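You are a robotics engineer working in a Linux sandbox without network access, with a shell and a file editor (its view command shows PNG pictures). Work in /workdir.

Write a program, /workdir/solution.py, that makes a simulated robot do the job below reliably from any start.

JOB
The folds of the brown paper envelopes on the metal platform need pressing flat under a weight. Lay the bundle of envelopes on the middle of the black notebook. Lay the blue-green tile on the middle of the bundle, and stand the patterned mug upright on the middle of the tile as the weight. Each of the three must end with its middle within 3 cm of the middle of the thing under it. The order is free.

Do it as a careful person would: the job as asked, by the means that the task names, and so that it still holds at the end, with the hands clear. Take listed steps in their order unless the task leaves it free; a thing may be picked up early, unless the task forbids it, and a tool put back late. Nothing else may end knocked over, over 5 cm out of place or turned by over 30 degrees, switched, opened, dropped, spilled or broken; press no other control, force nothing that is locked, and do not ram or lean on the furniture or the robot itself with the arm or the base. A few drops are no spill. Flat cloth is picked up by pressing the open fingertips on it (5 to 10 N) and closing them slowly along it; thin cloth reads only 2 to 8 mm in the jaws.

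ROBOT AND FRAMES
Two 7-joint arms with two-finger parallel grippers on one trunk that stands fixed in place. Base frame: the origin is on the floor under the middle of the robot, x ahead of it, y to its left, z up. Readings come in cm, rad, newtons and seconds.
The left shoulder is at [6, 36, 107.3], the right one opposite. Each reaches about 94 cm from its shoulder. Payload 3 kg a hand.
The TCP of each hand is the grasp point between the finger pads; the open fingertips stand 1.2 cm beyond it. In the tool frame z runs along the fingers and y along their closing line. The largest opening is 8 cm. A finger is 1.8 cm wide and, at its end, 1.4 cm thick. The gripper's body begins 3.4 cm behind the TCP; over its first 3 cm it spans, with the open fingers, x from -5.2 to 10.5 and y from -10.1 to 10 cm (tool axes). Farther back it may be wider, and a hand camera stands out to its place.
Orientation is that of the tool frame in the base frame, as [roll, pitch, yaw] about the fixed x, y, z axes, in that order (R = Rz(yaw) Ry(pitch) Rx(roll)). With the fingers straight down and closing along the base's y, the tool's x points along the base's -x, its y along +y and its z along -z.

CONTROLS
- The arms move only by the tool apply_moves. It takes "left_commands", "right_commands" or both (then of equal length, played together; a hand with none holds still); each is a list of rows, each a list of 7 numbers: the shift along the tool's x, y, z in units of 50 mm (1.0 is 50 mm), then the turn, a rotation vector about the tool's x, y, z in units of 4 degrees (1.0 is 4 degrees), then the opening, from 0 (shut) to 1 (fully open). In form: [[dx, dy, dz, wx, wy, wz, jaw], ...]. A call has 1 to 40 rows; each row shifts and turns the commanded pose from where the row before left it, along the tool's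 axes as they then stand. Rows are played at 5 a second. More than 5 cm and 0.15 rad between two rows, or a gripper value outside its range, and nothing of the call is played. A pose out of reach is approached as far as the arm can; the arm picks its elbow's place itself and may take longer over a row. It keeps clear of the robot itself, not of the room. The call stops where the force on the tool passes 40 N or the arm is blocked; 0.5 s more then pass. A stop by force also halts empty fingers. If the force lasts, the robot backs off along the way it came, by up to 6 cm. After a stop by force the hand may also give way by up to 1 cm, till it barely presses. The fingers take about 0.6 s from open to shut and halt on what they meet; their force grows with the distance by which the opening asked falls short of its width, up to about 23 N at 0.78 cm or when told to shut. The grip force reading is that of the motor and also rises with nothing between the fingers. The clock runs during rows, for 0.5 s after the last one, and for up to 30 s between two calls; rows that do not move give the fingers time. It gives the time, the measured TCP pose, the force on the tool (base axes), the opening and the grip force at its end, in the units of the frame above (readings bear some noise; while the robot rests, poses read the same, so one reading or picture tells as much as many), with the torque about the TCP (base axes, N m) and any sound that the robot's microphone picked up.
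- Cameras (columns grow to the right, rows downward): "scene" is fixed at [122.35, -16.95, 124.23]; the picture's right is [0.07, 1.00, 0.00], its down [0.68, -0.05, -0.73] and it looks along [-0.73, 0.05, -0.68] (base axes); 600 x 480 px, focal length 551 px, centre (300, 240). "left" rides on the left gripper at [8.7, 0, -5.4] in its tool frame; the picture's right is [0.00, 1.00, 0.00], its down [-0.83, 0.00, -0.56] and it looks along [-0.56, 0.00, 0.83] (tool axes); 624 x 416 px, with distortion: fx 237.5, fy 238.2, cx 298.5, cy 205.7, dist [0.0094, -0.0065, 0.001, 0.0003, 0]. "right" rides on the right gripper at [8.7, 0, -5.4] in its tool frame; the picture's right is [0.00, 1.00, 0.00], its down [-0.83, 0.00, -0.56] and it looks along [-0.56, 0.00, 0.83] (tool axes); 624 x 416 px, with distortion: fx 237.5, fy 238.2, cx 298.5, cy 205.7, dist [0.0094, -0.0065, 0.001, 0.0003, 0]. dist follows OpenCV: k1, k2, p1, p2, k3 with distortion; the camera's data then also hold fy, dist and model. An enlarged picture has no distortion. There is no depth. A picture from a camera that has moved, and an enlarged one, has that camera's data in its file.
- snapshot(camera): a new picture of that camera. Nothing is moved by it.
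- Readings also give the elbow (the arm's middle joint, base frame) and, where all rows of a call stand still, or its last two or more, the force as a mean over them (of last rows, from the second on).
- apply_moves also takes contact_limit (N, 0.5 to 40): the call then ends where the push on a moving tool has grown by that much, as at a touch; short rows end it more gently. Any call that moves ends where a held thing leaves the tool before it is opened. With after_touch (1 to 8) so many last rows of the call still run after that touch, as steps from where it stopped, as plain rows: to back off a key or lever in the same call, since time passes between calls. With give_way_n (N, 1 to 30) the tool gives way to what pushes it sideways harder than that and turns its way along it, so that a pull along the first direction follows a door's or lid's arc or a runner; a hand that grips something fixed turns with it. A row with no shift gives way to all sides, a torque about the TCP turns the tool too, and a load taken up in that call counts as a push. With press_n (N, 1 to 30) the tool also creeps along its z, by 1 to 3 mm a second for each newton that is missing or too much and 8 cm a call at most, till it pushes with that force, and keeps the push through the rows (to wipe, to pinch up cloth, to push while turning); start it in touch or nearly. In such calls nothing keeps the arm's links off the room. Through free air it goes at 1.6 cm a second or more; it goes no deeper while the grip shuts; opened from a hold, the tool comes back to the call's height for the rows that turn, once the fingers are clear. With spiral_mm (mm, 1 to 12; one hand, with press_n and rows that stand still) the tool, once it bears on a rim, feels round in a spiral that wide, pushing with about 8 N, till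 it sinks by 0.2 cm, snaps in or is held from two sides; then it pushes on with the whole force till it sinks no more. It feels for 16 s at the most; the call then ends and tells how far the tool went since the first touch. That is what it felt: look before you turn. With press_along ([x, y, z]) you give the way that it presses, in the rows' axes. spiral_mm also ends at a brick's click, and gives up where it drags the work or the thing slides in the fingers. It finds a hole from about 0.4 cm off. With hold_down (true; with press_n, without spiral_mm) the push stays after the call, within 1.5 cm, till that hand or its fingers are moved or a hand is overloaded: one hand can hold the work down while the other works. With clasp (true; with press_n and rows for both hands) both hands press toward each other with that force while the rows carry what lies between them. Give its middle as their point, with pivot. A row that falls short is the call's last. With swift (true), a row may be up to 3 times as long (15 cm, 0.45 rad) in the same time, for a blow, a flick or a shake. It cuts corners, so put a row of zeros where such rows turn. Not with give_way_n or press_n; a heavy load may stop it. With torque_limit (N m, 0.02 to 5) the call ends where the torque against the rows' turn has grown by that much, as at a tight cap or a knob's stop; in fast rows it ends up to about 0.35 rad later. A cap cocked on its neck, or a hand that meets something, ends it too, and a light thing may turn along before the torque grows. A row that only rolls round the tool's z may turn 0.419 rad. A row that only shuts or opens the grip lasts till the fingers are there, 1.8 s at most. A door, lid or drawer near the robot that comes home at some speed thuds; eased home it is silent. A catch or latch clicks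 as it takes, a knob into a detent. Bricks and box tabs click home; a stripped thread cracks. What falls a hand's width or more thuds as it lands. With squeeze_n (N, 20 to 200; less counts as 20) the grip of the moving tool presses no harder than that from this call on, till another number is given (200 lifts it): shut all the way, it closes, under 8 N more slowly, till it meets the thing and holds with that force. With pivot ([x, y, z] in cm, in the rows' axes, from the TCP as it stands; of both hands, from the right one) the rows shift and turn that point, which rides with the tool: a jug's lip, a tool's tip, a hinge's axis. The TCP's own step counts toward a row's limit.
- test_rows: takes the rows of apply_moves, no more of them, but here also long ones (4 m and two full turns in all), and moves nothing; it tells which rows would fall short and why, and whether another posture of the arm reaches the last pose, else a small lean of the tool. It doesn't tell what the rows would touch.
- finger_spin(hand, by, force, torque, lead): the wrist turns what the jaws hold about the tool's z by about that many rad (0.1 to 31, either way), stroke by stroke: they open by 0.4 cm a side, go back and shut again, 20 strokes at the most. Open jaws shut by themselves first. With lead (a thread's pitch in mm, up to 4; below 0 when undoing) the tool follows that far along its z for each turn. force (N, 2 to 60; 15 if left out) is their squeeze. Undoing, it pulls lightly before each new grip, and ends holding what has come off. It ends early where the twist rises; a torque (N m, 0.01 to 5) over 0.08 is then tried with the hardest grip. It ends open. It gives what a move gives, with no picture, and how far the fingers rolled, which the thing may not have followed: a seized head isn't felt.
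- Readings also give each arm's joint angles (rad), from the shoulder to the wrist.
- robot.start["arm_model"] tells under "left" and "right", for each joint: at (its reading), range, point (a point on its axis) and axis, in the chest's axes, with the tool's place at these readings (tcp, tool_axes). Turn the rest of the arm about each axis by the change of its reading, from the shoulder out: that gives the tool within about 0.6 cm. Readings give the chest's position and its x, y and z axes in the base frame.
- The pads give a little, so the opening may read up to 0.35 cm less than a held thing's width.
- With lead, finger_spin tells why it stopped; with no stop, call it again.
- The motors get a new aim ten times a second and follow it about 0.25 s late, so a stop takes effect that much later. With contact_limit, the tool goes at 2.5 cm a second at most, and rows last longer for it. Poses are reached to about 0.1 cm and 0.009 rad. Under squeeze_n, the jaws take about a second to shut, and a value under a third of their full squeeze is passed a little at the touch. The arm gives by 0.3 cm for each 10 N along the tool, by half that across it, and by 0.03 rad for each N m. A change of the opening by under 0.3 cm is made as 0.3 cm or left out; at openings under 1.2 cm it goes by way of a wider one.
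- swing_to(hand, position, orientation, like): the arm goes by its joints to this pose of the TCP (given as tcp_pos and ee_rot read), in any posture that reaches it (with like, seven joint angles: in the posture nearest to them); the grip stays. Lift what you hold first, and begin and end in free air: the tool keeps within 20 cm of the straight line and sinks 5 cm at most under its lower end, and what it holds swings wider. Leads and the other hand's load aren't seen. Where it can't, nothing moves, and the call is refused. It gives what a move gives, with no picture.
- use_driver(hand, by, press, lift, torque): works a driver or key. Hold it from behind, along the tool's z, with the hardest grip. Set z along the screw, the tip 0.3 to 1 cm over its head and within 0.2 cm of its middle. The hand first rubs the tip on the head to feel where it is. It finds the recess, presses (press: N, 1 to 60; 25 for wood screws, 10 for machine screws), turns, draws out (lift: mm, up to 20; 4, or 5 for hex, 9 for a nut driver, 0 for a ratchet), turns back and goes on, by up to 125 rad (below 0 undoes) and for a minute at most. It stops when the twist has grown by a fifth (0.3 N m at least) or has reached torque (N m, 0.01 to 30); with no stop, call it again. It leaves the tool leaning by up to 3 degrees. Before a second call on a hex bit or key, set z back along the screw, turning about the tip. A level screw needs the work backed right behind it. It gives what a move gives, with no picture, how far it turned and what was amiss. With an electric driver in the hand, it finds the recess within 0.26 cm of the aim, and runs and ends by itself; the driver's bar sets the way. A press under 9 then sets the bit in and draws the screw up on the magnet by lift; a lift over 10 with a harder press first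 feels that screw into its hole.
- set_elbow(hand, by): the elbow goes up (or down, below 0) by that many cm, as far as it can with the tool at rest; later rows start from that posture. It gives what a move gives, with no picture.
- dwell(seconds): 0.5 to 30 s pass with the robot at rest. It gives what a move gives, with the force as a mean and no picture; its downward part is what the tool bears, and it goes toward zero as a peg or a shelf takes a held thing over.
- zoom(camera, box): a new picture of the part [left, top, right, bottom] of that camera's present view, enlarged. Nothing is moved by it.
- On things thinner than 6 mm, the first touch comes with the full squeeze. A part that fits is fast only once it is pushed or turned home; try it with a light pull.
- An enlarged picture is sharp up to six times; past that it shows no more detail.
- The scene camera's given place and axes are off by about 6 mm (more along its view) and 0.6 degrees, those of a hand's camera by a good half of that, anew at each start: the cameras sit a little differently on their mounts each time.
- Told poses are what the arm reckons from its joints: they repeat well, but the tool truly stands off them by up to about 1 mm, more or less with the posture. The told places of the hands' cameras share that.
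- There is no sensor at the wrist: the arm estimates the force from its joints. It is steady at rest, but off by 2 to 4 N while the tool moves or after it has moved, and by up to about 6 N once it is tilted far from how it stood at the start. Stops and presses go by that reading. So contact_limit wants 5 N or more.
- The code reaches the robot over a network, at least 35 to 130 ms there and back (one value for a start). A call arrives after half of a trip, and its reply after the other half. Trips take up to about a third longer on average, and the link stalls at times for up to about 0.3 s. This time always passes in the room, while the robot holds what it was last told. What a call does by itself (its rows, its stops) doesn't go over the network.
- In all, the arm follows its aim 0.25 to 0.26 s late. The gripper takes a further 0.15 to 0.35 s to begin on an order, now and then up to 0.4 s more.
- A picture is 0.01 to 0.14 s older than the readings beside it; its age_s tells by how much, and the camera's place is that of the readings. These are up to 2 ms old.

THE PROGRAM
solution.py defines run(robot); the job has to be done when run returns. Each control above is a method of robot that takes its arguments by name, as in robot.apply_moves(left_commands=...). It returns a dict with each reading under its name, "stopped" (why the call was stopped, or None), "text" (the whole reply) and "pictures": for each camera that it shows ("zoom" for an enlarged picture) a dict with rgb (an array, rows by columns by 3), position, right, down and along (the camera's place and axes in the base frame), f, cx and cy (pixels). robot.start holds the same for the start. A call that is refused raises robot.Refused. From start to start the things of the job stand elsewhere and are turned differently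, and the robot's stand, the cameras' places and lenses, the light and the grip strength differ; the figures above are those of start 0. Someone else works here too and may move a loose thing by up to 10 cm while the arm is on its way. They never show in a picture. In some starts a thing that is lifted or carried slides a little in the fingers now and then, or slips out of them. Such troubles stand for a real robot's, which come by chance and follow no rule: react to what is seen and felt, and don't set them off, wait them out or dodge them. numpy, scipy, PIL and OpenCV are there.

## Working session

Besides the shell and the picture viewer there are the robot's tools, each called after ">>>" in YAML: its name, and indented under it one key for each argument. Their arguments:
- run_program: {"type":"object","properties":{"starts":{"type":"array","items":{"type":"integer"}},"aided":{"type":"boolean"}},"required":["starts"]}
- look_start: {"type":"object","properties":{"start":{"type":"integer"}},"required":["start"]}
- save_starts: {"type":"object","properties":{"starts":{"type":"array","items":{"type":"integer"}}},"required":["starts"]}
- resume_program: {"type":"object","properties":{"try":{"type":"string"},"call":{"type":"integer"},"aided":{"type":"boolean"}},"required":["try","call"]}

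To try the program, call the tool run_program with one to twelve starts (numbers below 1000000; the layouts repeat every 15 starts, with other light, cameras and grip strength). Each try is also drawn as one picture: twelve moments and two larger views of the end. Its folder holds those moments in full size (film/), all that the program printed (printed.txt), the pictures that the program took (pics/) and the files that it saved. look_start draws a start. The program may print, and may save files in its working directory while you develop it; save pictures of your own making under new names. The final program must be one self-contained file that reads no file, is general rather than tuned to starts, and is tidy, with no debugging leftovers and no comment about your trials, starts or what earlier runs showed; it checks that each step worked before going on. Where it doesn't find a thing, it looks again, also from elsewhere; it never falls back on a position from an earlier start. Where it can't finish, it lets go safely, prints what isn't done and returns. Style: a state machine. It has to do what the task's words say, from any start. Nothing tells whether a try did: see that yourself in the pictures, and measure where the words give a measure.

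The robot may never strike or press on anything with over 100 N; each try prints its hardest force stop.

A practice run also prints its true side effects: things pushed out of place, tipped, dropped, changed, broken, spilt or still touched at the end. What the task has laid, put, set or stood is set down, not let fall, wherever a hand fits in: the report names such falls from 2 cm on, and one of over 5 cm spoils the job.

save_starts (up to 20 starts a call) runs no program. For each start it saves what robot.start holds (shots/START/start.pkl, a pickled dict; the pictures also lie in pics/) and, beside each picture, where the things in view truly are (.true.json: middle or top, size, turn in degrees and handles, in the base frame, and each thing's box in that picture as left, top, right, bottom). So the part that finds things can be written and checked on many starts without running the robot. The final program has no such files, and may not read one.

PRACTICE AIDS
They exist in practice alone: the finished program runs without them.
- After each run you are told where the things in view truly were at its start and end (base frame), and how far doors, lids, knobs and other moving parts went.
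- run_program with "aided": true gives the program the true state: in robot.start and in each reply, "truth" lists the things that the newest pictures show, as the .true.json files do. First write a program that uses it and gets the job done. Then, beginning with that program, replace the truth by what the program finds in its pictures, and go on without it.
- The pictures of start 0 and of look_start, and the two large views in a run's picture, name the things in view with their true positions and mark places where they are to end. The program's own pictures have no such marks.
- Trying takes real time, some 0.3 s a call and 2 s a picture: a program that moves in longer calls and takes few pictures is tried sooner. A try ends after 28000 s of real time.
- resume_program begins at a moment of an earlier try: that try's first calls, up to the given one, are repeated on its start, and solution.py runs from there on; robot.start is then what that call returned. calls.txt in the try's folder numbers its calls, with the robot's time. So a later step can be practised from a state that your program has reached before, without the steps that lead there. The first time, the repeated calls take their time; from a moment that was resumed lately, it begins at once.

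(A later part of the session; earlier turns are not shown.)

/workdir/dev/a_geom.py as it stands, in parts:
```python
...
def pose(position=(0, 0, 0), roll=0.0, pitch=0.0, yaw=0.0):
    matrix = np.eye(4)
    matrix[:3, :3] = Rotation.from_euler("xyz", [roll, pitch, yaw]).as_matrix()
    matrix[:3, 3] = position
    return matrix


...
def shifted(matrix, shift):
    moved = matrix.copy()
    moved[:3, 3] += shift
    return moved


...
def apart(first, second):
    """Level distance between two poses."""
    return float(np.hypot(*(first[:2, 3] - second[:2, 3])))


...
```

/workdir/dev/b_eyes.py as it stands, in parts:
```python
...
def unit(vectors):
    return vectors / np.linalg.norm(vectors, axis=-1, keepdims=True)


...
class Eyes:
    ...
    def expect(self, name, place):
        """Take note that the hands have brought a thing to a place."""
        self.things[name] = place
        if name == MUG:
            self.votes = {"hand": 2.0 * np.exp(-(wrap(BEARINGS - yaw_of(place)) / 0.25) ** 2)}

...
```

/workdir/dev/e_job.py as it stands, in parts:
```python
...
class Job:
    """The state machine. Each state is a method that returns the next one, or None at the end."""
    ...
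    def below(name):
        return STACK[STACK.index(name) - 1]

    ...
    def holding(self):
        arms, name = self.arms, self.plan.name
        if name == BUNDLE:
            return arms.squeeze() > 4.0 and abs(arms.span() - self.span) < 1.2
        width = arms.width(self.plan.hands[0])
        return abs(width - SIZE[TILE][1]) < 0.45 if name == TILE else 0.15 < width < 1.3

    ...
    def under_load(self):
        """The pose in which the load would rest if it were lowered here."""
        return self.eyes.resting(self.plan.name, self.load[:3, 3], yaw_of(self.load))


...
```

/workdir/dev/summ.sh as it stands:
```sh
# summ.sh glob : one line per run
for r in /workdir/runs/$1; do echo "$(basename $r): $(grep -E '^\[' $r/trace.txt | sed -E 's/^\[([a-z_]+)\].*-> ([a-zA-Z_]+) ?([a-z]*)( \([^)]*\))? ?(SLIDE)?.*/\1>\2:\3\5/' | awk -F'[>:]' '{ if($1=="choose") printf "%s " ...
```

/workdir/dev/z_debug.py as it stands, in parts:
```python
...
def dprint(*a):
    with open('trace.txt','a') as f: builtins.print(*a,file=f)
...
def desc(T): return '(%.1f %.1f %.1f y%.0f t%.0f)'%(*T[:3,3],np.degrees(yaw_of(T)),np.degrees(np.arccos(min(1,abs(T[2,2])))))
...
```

```bash
cd /workdir/dev; cat > y_inject.py <<'E'

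RNG=np.random.default_rng(); INJ=dict(left=COUNT,on=False)
_choose=Job.choose; _set_down=Job.set_down
def choose(self):
    n=_choose(self); p=self.plan; INJ['on']=False
    if n==self.approach and p.name==INJECT and p.carry_z and INJ['left'] and apart(p.goal,self.eyes.things[self.below(p.name)])<2:
        u=unit((p.start-p.goal)[:3,3]*[1,1,0]); d=RNG.uniform(*RANGE); a=RNG.normal(0,0.25)
        p.goal=shifted(p.goal,d*pose(yaw=a)[:3,:3]@u); INJ['on']=True; dprint('INJECT',d,desc(p.goal))
    return n
def set_down(self):
    if INJ['on'] and self.holding():
        INJ['left']-=1; INJ['on']=False
        if DROP: self.eyes.expect(self.plan.name,self.under_load()); return self.release
    return _set_down(self)
Job.choose=choose; Job.set_down=set_down
E
cat > build_inject.sh <<'E'
cd /workdir/dev; (cat a_geom.py b_eyes.py c_arms.py d_plan.py e_job.py; echo "INJECT,COUNT,RANGE,DROP=$1"; cat y_inject.py z_debug.py) > ../solution.py; python -c "import ast;ast.parse(open('/workdir/solution.py').read())"
E
sh build_inject.sh "TILE,3,(5,14),True"
```

```text
(no output)
```

>>> run_program:
  starts: [2,3,5,8,11,12]
  aided: true

```text
start 2: the program ran to its end; ended at 436 s after 345 calls; force stops 0; side effects: notebook was pushed out of place; picture: runs/018_start2/film.png
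truly, at the start (base frame, cm): bundle of envelopes middle [61.1, -15.5, 57.5], turned 45.0 degrees; notebook middle [50.1, 4.9, 57.5], turned 45.0 degrees; glazed tile middle [70.8, -27.2, 57.2], turned 45.0 degrees; patterned mug middle [39.8, 19.8, 62.1], turned 127.0 degrees
truly, at the end (base frame, cm): bundle of envelopes middle [59.9, -14.3, 58.8], turned 31.0 degrees; notebook middle [59.4, -14.0, 57.5], turned 53.0 degrees; glazed tile middle [59.8, -14.8, 59.9], turned 29.0 degrees; patterned mug middle [59.2, -13.8, 65.6], turned 127.0 degrees
Done; offsets in cm: bundle 0.8, tile 0.3, mug 1.3

start 3: the program ran to its end; ended at 365 s after 293 calls; force stops 1, the hardest at 40 N; side effects: none; picture: runs/018_start3/film.png
truly, at the start (base frame, cm): bundle of envelopes middle [62.6, -5.4, 57.5], turned 45.0 degrees; notebook middle [49.4, 9.9, 57.5], turned 57.0 degrees; glazed tile middle [75.2, -21.9, 57.2], turned 45.0 degrees; patterned mug middle [31.1, 23.7, 62.1], turned 127.0 degrees
truly, at the end (base frame, cm): bundle of envelopes middle [49.0, 10.2, 58.8], turned 46.0 degrees; notebook middle [49.4, 10.0, 57.5], turned 58.0 degrees; glazed tile middle [48.7, 10.2, 59.9], turned 46.0 degrees; patterned mug middle [48.1, 10.8, 65.6], turned 126.0 degrees
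Done; offsets in cm: bundle 0.4, tile 0.4, mug 1.0

start 5: the program ran to its end; ended at 294 s after 233 calls; force stops 0; side effects: none; picture: runs/018_start5/film.png
truly, at the start (base frame, cm): bundle of envelopes middle [62.4, -12.3, 57.5], turned 45.0 degrees; notebook middle [46.6, 8.5, 57.5], turned 45.0 degrees; glazed tile middle [71.8, -21.0, 57.2], turned 45.0 degrees; patterned mug middle [34.5, 22.4, 62.1], turned 127.0 degrees
truly, at the end (base frame, cm): bundle of envelopes middle [46.5, 8.7, 58.8], turned 33.0 degrees; notebook middle [46.4, 8.8, 57.5], turned 44.0 degrees; glazed tile middle [46.5, 8.8, 59.9], turned 32.0 degrees; patterned mug middle [45.9, 9.8, 65.6], turned 125.0 degrees
Done; offsets in cm: bundle 0.2, tile 0.1, mug 1.4

start 8: the program ran to its end; ended at 406 s after 320 calls; force stops 3, the hardest at 40 N; side effects: none; picture: runs/018_start8/film.png
truly, at the start (base frame, cm): bundle of envelopes middle [61.0, -7.2, 57.5], turned 45.0 degrees; notebook middle [43.2, 2.2, 57.5], turned -142.0 degrees; glazed tile middle [73.3, -23.7, 57.2], turned 45.0 degrees; patterned mug middle [38.0, 25.2, 62.1], turned 127.0 degrees
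truly, at the end (base frame, cm): bundle of envelopes middle [43.1, 2.4, 58.8], turned 18.0 degrees; notebook middle [43.2, 2.1, 57.5], turned -142.0 degrees; glazed tile middle [43.4, 2.3, 59.9], turned 17.0 degrees; patterned mug middle [42.7, 2.9, 65.6], turned 136.0 degrees
Done; offsets in cm: bundle 0.7, tile 0.3, mug 1.1

start 11: the program ran to its end; ended at 516 s after 380 calls; force stops 1, the hardest at 40 N; side effects: glazed tile was let fall 2 cm into its place; picture: runs/018_start11/film.png
truly, at the start (base frame, cm): bundle of envelopes middle [58.5, 4.2, 57.5], turned 45.0 degrees; notebook middle [48.5, 19.3, 57.5], turned -48.0 degrees; glazed tile middle [70.6, -14.0, 57.2], turned 45.0 degrees; patterned mug middle [28.6, 23.8, 62.1], turned 127.0 degrees
truly, at the end (base frame, cm): bundle of envelopes middle [48.6, 19.5, 58.8], turned 40.0 degrees; notebook middle [48.6, 19.2, 57.5], turned -48.0 degrees; glazed tile middle [56.3, 14.5, 58.7], turned 40.0 degrees; patterned mug middle [28.6, 23.8, 62.1], turned 127.0 degrees
Stopped: the tile could not be put in place. Not seen in place: tile, mug.

start 12: the program ran to its end; ended at 299 s after 237 calls; force stops 0; side effects: none; picture: runs/018_start12/film.png
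truly, at the start (base frame, cm): bundle of envelopes middle [61.5, -12.8, 57.5], turned 45.0 degrees; notebook middle [50.1, 4.9, 57.5], turned 45.0 degrees; glazed tile middle [74.3, -26.9, 57.2], turned 45.0 degrees; patterned mug middle [36.4, 17.4, 62.1], turned 127.0 degrees; hop-up platform middle [55.1, -5.0, 28.4], turned -60.0 degrees
truly, at the end (base frame, cm): bundle of envelopes middle [50.3, 4.7, 58.8], turned 32.0 degrees; notebook middle [50.1, 4.9, 57.5], turned 45.0 degrees; glazed tile middle [50.2, 4.8, 59.9], turned 44.0 degrees; patterned mug middle [49.5, 5.3, 65.6], turned 127.0 degrees
Done; offsets in cm: bundle 0.4, tile 0.1, mug 1.1
```

```bash
cd /workdir/runs; sh ../dev/summ.sh '018*'; grep -E 'INJECT|choose|OFF|SHORT|40|stopped in.*N' 018_start2/trace.txt | grep -E 'INJECT|choose|OFF|SHORT|passed' | cut -c1-210 | head -70
```

```text
018_start11: H feel_platform <bundle> <tile> <tileSLIDE> <tile> <tileSLIDE> <tile> <tile> G! <tile> G! <tile> G! <tile> G! <tile> G! <tile> G! <tile> G! give_up  z=56.82
018_start12: H feel_platform <bundle> <tile> <tile> <tile> <tile> <mug> finish  z=56.81
018_start2: H feel_platform <bundle> <tile> <tile> <tile> G! <tile> G! <tileSLIDE> <tile> <tileSLIDE> <tile> <mug> finish  z=56.86
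018_start3: H feel_platform <bundle> <bundle> <tile> <tile> G! <tile> <tile> <tile> <mug> finish  z=56.81
018_start5: H feel_platform <bundle> <tile> <tile> <tile> <tile> <mug> finish  z=56.79
018_start8: H feel_platform <bundle> A! <bundle> <tile> <tile> <tileSLIDE> <tileSLIDE> <tileSLIDE> <tile> <tile> <mug> finish  z=56.80
    look0 n(49.9 4.0 58.0 y-45 t0){OFF -0.2 -0.9 1.1 y-0 t0} b(61.1 -15.7 58.0 y45 t0){OFF 0.0 -0.2 1.2 y-0 t0} t(70.5 -27.0 58.0 y45 t0){OFF -0.3 0.2 1.2 y-0 t0} m(40.8 17.7 58.0 y125 t0){OFF -0.1 -0.5 1.1 y-2
    look1 m(41.3 18.7 58.0 y125 t0){OFF 0.4 0.5 1.1 y-2 t0} rim 0.80@26 0.54@75 handle 3.1/0.4
[find_handle] t=22 cpu=0.3 -> choose
[choose] t=22 cpu=0.0 -> feel_platform
    look2 m={OFF 0.4 0.5 1.1 y-2 t0} rim 0.80@43 0.44@24
[survey] t=46 cpu=0.6 -> choose
[choose] t=46 cpu=0.1 -> approach bundle ('left', 'right') carry goal(50.2 4.7 58.2 y25 t0) score 7.0 (65.1 -4.2 58.3 y90 t8) (57.2 -27.2 58.3 y-90 t8)
[survey] t=91 cpu=0.5 -> choose
INJECT 10.428971162025867 (54.2 -4.8 59.6 y-7 t0)
[choose] t=91 cpu=0.4 -> approach tile ('right',) carry goal(54.2 -4.8 59.6 y-7 t0) score 6.6 (71.0 -27.4 58.2 y-135 t0)
[survey] t=134 cpu=0.5 -> choose
INJECT 5.715931536982158 (52.7 0.0 59.6 y21 t0)
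[choose] t=134 cpu=1.1 -> approach tile ('right',) carry goal(52.7 0.0 59.6 y21 t0) score 5.5 (57.9 -5.3 59.2 y176 t11)
[survey] t=171 cpu=0.6 -> choose
INJECT 7.645548362278024 (53.1 -1.7 59.6 y-7 t0)
[choose] t=171 cpu=1.2 -> approach tile ('right',) carry goal(53.1 -1.7 59.6 y-7 t0) score 6.8 (52.2 0.5 60.9 y-158 t0)
    look27 t(52.7 0.0 59.5 y22 t22){OFF 0.1 -0.1 -0.0 y-0 t22} m= rim 0.85@45 0.38@25
    look28 t(52.6 0.1 59.5 y23 t23){OFF 0.0 -0.0 0.0 y1 t23} m= rim 0.86@45 0.17@14
    look29 t(52.6 0.1 59.5 y24 t22){OFF 0.0 -0.1 -0.0 y2 t22} m= rim 0.86@45 0.16@33
    look30 t(52.5 0.1 59.5 y24 t22){OFF -0.0 -0.1 0.0 y2 t22} m= rim 0.85@45 0.16@38
    look31 n(50.0 4.5 56.9 y-45 t0) b(50.0 5.2 58.2 y23 t0) t(52.6 -0.4 59.4 y22 t20){OFF 0.1 -0.5 -0.2 y0 t20} m= rim 0.85@32 0.40@52 handle 3.8/0.3
[survey] t=200 cpu=0.5 -> choose
INJECT 11.392683724129967 (51.5 -6.0 59.6 y23 t0)
[choose] t=200 cpu=0.1 -> approach tile ('left',) carry goal(51.5 -6.0 59.6 y23 t0) score 0.6 (56.3 0.5 60.9 y26 t22)
    look32 t(52.4 0.1 59.6 y22 t22){OFF -0.2 -0.1 0.0 y-0 t22} m= rim 0.74@32 0.56@79
    look33 t(52.3 0.1 59.6 y18 t0){OFF -0.3 0.1 0.1 y-4 t0} m= rim 0.69@33 0.57@79
    look34 t(52.6 -0.1 59.4 y23 t21){OFF 0.0 -0.3 -0.1 y1 t21} m? rim 0.03@4 0.53@79
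    look35 t(52.2 -0.0 59.5 y17 t20){OFF -0.3 -0.2 0.0 y-5 t20} m? rim 0.06@37 0.56@79
    look36 n(50.2 3.8 56.9 y-45 t0) b(50.2 5.1 58.2 y23 t0) t(52.6 -0.4 59.4 y23 t21){OFF 0.2 -0.5 -0.1 y-0 t21} m(40.8 18.1 56.9 y125 t0) rim 0.86@31 0.38@52 handle 3.5/0.1
[survey] t=238 cpu=0.5 -> choose
[choose] t=238 cpu=0.2 -> approach tile ('right',) SLIDE goal(59.6 -12.6 56.9 y23 t0) score 0.0 (52.9 -1.1 61.3 y-157 t21)
[survey] t=272 cpu=0.5 -> choose
INJECT 10.645857453067123 (58.3 -17.1 59.6 y24 t0)
[choose] t=272 cpu=0.5 -> approach tile ('right',) carry goal(58.3 -17.1 59.6 y24 t0) score 6.7 (60.6 -14.0 60.4 y-162 t17)
[survey] t=307 cpu=0.5 -> choose
[choose] t=307 cpu=0.5 -> approach tile ('right',) SLIDE goal(63.4 -25.7 56.9 y25 t0) score 0.0 (58.4 -17.1 60.2 y-65 t0)
[survey] t=340 cpu=0.5 -> choose
[choose] t=340 cpu=0.1 -> approach tile ('right',) carry goal(59.7 -14.8 59.6 y29 t0) score 1.2 (65.3 -24.9 59.7 y-154 t0)
[survey] t=380 cpu=0.5 -> choose
[choose] t=380 cpu=0.2 -> approach mug ('right',) carry goal(60.4 -15.4 60.4 y129 t0) score 7.6 (42.9 15.1 65.1 y-145 t7)
[survey] t=436 cpu=0.7 -> choose
[choose] t=436 cpu=0.0 -> finish
```

View /workdir/runs/018_start2/film.png

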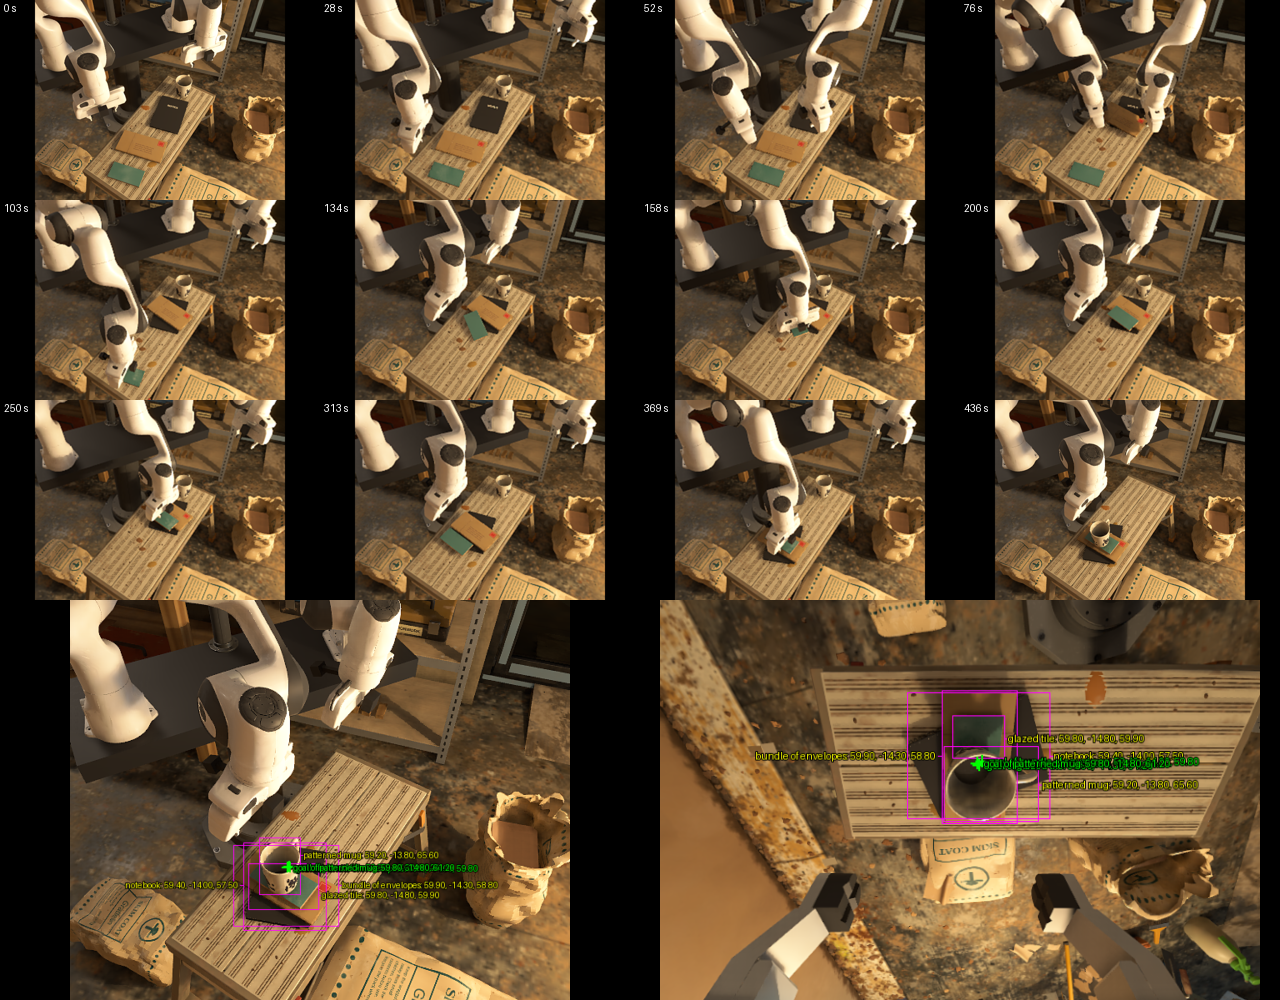

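```bash
cd /workdir/runs; for s in 11 8 3; do echo == $s; awk '/INJECT/{f=1} /approach mug/{f=0} f' 018_start$s/trace.txt | awk '/^\[approach\]/{print prev} /^\[survey\]/{print prev} /INJECT|^\[choose|^      /{ if($0 !~ /^      / || $0 ~ /stopped|SHORT/) print} {prev=$0}' | sed -E 's/ rim .*//; s/ m=//; s/cpu=[0-9.]* -> approach//' | cut -c1-200 | head -42; done
```

```text
== 11
INJECT 9.496169747561202 (56.7 13.8 59.5 y40 t0)
[choose] t=87  tile ('right',) carry goal(56.7 13.8 59.5 y40 t0) score 7.6 (70.6 -14.0 58.1 y-135 t0)
    look15 t(70.7 -14.0 56.8 y45 t0)
      r [70.71, -13.98, 58.07] F[0.7, 0.0, 0.4] w8.00  stopped in row 12 (right hand): TOUCH 
    look20 n(48.7 18.9 56.8 y41 t0) b(48.6 19.5 58.1 y40 t0) t(57.4 13.8 57.7 y42 t13)
[choose] t=132  tile ('left',) SLIDE goal(57.4 3.8 56.8 y42 t0) score 0.0 (57.7 13.5 59.7 y132 t13)
    look24 t(57.4 13.8 57.7 y43 t13) m?
      l [57.7, 13.39, 59.64] F[-0.9, -0.3, 3.8] w3.73  stopped in row 9 (left hand): TOUCH 
    look25 n(48.3 19.3 56.8 y42 t0) b(48.9 19.2 58.1 y39 t0) t(58.1 5.7 56.8 y42 t0)
INJECT 5.728026855883635 (53.4 15.7 59.5 y39 t0)
[choose] t=164  tile ('left',) carry goal(53.4 15.7 59.5 y39 t0) score 7.8 (58.1 5.7 58.1 y42 t0)
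    look29 t(58.0 5.9 56.8 y42 t0) m?
      l [58.02, 5.92, 58.08] F[1.6, -0.4, 1.9] w8.00  stopped in row 12 (left hand): TOUCH 
    look33 n(48.9 18.9 56.8 y41 t0) b(48.7 19.7 58.1 y40 t0) t(56.1 12.5 57.7 y43 t13) m(30.1 22.5 56.8 y125 t0)
[choose] t=208  tile ('left',) SLIDE goal(59.6 6.4 56.8 y43 t0) score 0.0 (56.4 12.2 59.7 y133 t13)
    look37 t(55.9 12.6 57.7 y42 t13) m?
      l [56.31, 12.11, 59.68] F[-0.2, 0.9, 2.3] w3.73  stopped in row 9 (left hand): TOUCH 
    look38 n(48.4 19.4 56.8 y42 t0) b(48.8 19.3 58.1 y40 t0) t(59.6 7.5 56.8 y40 t0) m(29.8 22.3 56.8 y125 t0)
INJECT 8.597195226889347 (56.2 15.0 59.5 y40 t0)
[choose] t=238  tile ('left',) carry goal(56.2 15.0 59.5 y40 t0) score 7.9 (59.6 7.5 58.1 y40 t0)
    look42 t(59.6 7.7 56.8 y40 t0) m?
      l [59.58, 7.67, 58.07] F[-0.2, 0.1, 4.0] w8.00  stopped in row 12 (left hand): TOUCH 
    look45 n(48.9 18.7 56.8 y42 t0) b(48.7 19.7 58.1 y40 t0) t(56.4 14.6 58.3 y40 t21) m(30.0 22.2 56.8 y125 t0)
[choose] t=280  tile ('left',) carry goal(48.7 19.7 59.5 y40 t0) score 7.9 (56.7 14.2 59.5 y40 t21)
    look49 t(56.3 14.8 58.3 y40 t22) m?
      l [56.86, 14.28, 60.01] F[0.9, 1.8, 4.7] w8.00  stopped in row 9 (left hand): TOUCH 
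      l [56.82, 14.28, 59.97] F[1.9, 0.2, 4.2] w8.00  stopped in row 4 (left hand): TOUCH 
    look50 n(48.7 18.8 56.8 y41 t0) b(48.5 19.7 58.1 y40 t0) t(56.3 14.5 58.3 y40 t21) m(29.6 22.2 56.8 y125 t0)
[choose] t=313  tile ('left',) carry goal(48.5 19.7 59.5 y40 t0) score 7.9 (56.6 14.2 59.5 y40 t21)
    look54 t(56.3 14.9 58.3 y40 t22) m?
      l [56.82, 14.24, 59.98] F[0.3, -0.9, 4.1] w8.00  stopped in row 9 (left hand): TOUCH 
      l [56.82, 14.33, 59.97] F[1.5, -1.4, 5.3] w7.98  stopped in row 5 (left hand): TOUCH 
    look55 n(48.8 18.9 56.8 y41 t0) b(48.5 19.7 58.1 y40 t0) t(56.4 14.6 58.3 y40 t21) m(29.8 22.3 56.8 y125 t0)
[choose] t=347  tile ('left',) carry goal(48.5 19.7 59.5 y40 t0) score 7.9 (56.7 14.2 59.5 y40 t21)
    look59 t(56.3 14.9 58.3 y40 t22) m?
      l [56.73, 14.33, 59.96] F[0.6, 1.4, 3.7] w7.98  stopped in row 9 (left hand): TOUCH 
      l [56.75, 14.32, 59.97] F[-0.2, 1.5, 3.3] w7.98  stopped in row 3 (left hand): TOUCH 
    look60 n(49.0 19.0 56.8 y41 t0) b(48.5 19.7 58.1 y40 t0) t(56.4 14.5 58.3 y40 t21)
[choose] t=380  tile ('left',) carry goal(48.5 19.7 59.5 y40 t0) score 7.9 (56.7 14.2 59.5 y40 t21)
    look64 t(56.3 14.8 58.3 y40 t22) m?
      l [56.81, 14.23, 59.99] F[2.1, -0.6, 2.7] w8.00  stopped in row 9 (left hand): TOUCH 
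      l [56.79, 14.23, 59.99] F[1.6, -0.2, 2.7] w8.00  stopped in row 4 (left hand): TOUCH 
== 8
INJECT 12.611998009336276 (54.4 -3.9 59.5 y16 t0)
[choose] t=107  tile ('right',) carry goal(54.4 -3.9 59.5 y16 t0) score 7.5 (73.4 -23.8 58.1 y-135 t0)
    look19 t(73.3 -23.6 56.8 y45 t0)
      r [73.28, -23.71, 58.07] F[1.4, 1.3, 2.6] w8.01  stopped in row 12 (right hand): TOUCH 
    look23 n(43.2 1.9 56.8 y-51 t0) b(43.2 2.7 58.1 y18 t0) t(54.6 -4.0 57.9 y18 t10)
INJECT 9.282006978701098 (48.5 -4.9 59.5 y18 t0)
[choose] t=151  tile ('right',) carry goal(48.5 -4.9 59.5 y18 t0) score 3.9 (58.1 -3.1 59.0 y-162 t10)
    look27 t(54.6 -3.9 57.9 y17 t10)
      r [58.1, -3.14, 58.98] F[0.2, -1.1, 0.7] w8.01  stopped in row 12 (right hand): TOUCH 
    look29 n(43.1 1.8 56.8 y-52 t0) b(43.2 2.7 58.1 y18 t0) t(48.6 -5.2 58.1 y18 t0){OFF 0.0 -0.1 -0.8 y1 t-12} m(39.3 23.6 56.8 y125 t0)
[choose] t=187  tile ('right',) SLIDE goal(57.3 -10.2 56.8 y18 t0) score 0.0 (48.6 -5.2 60.1 y-72 t0)
    look33 t(48.7 -4.7 58.9 y20 t12)
      r [48.88, -5.23, 60.91] F[2.7, -0.1, 0.5] w3.78  stopped in row 8 (right hand): TOUCH 
      r [52.43, -7.23, 59.83] F[0.9, -2.2, 3.9] w3.78  stopped in row 12 (right hand): the force on the tool passed its limit at 40 N (the readings are from after th 
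    look34 n(43.1 1.8 56.8 y-51 t0) b(43.4 2.3 58.1 y16 t0) t(50.9 -6.7 57.9 y18 t10) m(39.2 23.7 56.8 y125 t0)
[choose] t=218  tile ('right',) SLIDE goal(54.4 -12.7 56.8 y18 t0) score 0.0 (51.2 -6.9 59.9 y-73 t10)
    look38 t(50.9 -6.6 57.9 y18 t10)
      r [51.21, -6.89, 59.91] F[1.0, 0.0, 0.5] w3.71  stopped in row 9 (right hand): TOUCH 
      r [51.39, -7.01, 59.87] F[2.0, -0.5, 1.3] w3.71  stopped in row 3 (right hand): the force on the tool passed its limit at 40 N (the readings are from after the 
    look39 n(43.3 1.8 56.8 y-52 t0) b(43.3 2.4 58.1 y16 t0) t(51.1 -6.7 57.9 y17 t10) m(39.3 23.6 56.8 y125 t0)
[choose] t=248  tile ('right',) SLIDE goal(57.2 -10.2 56.8 y17 t0) score 0.0 (51.3 -7.0 59.9 y-73 t10)
    look43 t(51.0 -6.7 57.9 y18 t10)
      r [51.37, -7.04, 59.9] F[0.9, -2.5, 3.5] w3.74  stopped in row 8 (right hand): TOUCH 
      r [52.44, -7.51, 59.72] F[1.0, -0.3, 3.9] w3.74  stopped in row 5 (right hand): the force on the tool passed its limit at 40 N (the readings are from after the 
    look44 n(43.3 1.8 56.8 y-52 t0) b(43.4 2.4 58.1 y16 t0) t(51.3 -7.0 57.9 y21 t10)
INJECT 13.624754535162 (53.5 -6.8 59.5 y16 t0)
[choose] t=277  tile ('right',) carry goal(53.5 -6.8 59.5 y16 t0) score 4.1 (49.4 -8.0 59.4 y-161 t12)
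    look48 t(51.2 -6.9 57.9 y20 t10)
    look49 n(43.3 1.8 56.8 y-51 t0) b(43.4 2.2 58.1 y17 t0) t(53.6 -6.3 57.7 y22 t9)
[choose] t=312  tile ('right',) carry goal(43.4 2.2 59.5 y17 t0) score 4.1 (51.7 -7.3 59.3 y-159 t12)
    look53 t(53.5 -6.3 57.7 y22 t9)
      r [41.31, 1.6, 60.94] F[0.0, 0.0, -1.4] w7.46  stopped in row 8 (right hand): TOUCH 
    look56 n(43.2 1.9 56.8 y-52 t0) b(43.3 2.4 58.1 y16 t0) t(43.5 2.2 59.5 y17 t0) m(39.2 23.7 56.8 y125 t0)
== 3
INJECT 7.220239369560501 (55.2 5.8 59.5 y46 t0)
[choose] t=118  tile ('right',) carry goal(55.2 5.8 59.5 y46 t0) score 7.3 (75.1 -22.1 58.3 y-135 t10)
    look21 t(75.2 -21.9 56.8 y45 t0)
    look26 n(49.4 9.4 56.8 y-34 t0) b(49.2 9.9 58.1 y47 t0) t(55.9 4.6 58.8 y39 t14) m(32.1 21.9 56.8 y125 t0)
INJECT 9.193526303528042 (56.7 4.5 59.5 y47 t0)
[choose] t=162  tile ('left',) carry goal(56.7 4.5 59.5 y47 t0) score 6.8 (56.3 4.5 60.2 y41 t18)
    look30 t(56.1 4.7 58.8 y39 t17) m?
      l [56.87, 4.44, 60.53] F[0.9, -2.2, 3.3] w7.97  stopped in row 11 (left hand): TOUCH 
      l [56.83, 4.63, 60.46] F[0.8, 0.0, 2.3] w7.97  stopped in row 4 (left hand): the force on the tool passed its limit at 40 N (the readings are from after the  
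    look31 n(49.6 9.9 56.8 y-31 t0) b(48.9 10.3 58.1 y46 t0) t(56.4 5.8 58.8 y39 t13) m(32.2 22.2 56.8 y125 t0)
INJECT 13.36051259673354 (61.4 5.6 59.5 y46 t0)
[choose] t=200  tile ('right',) carry goal(61.4 5.6 59.5 y46 t0) score 6.6 (56.5 5.5 60.3 y-144 t16)
    look35 t(56.4 5.9 58.9 y39 t14)
    look37 n(49.7 9.8 56.8 y-31 t0) b(49.0 10.2 58.1 y46 t0) t(61.4 5.5 57.8 y48 t11) m(32.1 21.9 56.8 y125 t0)
INJECT 5.779853949787968 (54.3 8.0 59.5 y46 t0)
[choose] t=236  tile ('left',) carry goal(54.3 8.0 59.5 y46 t0) score 6.5 (61.6 5.3 59.1 y48 t11)
    look41 t(61.7 5.6 57.7 y48 t10) m?
      l [62.02, 5.47, 59.05] F[-0.2, 0.4, 0.1] w7.97  stopped in row 12 (left hand): TOUCH 
    look43 n(49.3 9.7 56.8 y-32 t0) b(48.9 10.3 58.1 y46 t0) t(54.1 7.7 59.5 y46 t0) m(32.2 22.2 56.8 y125 t0)
[choose] t=274  tile ('left',) carry goal(48.9 10.3 59.5 y46 t0) score 7.9 (54.1 7.7 60.8 y46 t0)
    look47 t(54.4 7.9 59.5 y46 t0) m?
      l [54.37, 7.84, 60.8] F[-0.5, 0.5, -0.2] w8.00  stopped in row 12 (left hand): TOUCH 
      l [48.99, 10.33, 60.77] F[-0.7, -1.4, -0.4] w7.47  stopped in row 9 (left hand): TOUCH 
    look49 n(49.3 9.8 56.8 y-32 t0) b(49.0 10.2 58.1 y46 t0) t(48.7 10.0 59.5 y46 t0) m(32.0 22.1 56.8 y125 t0)
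```

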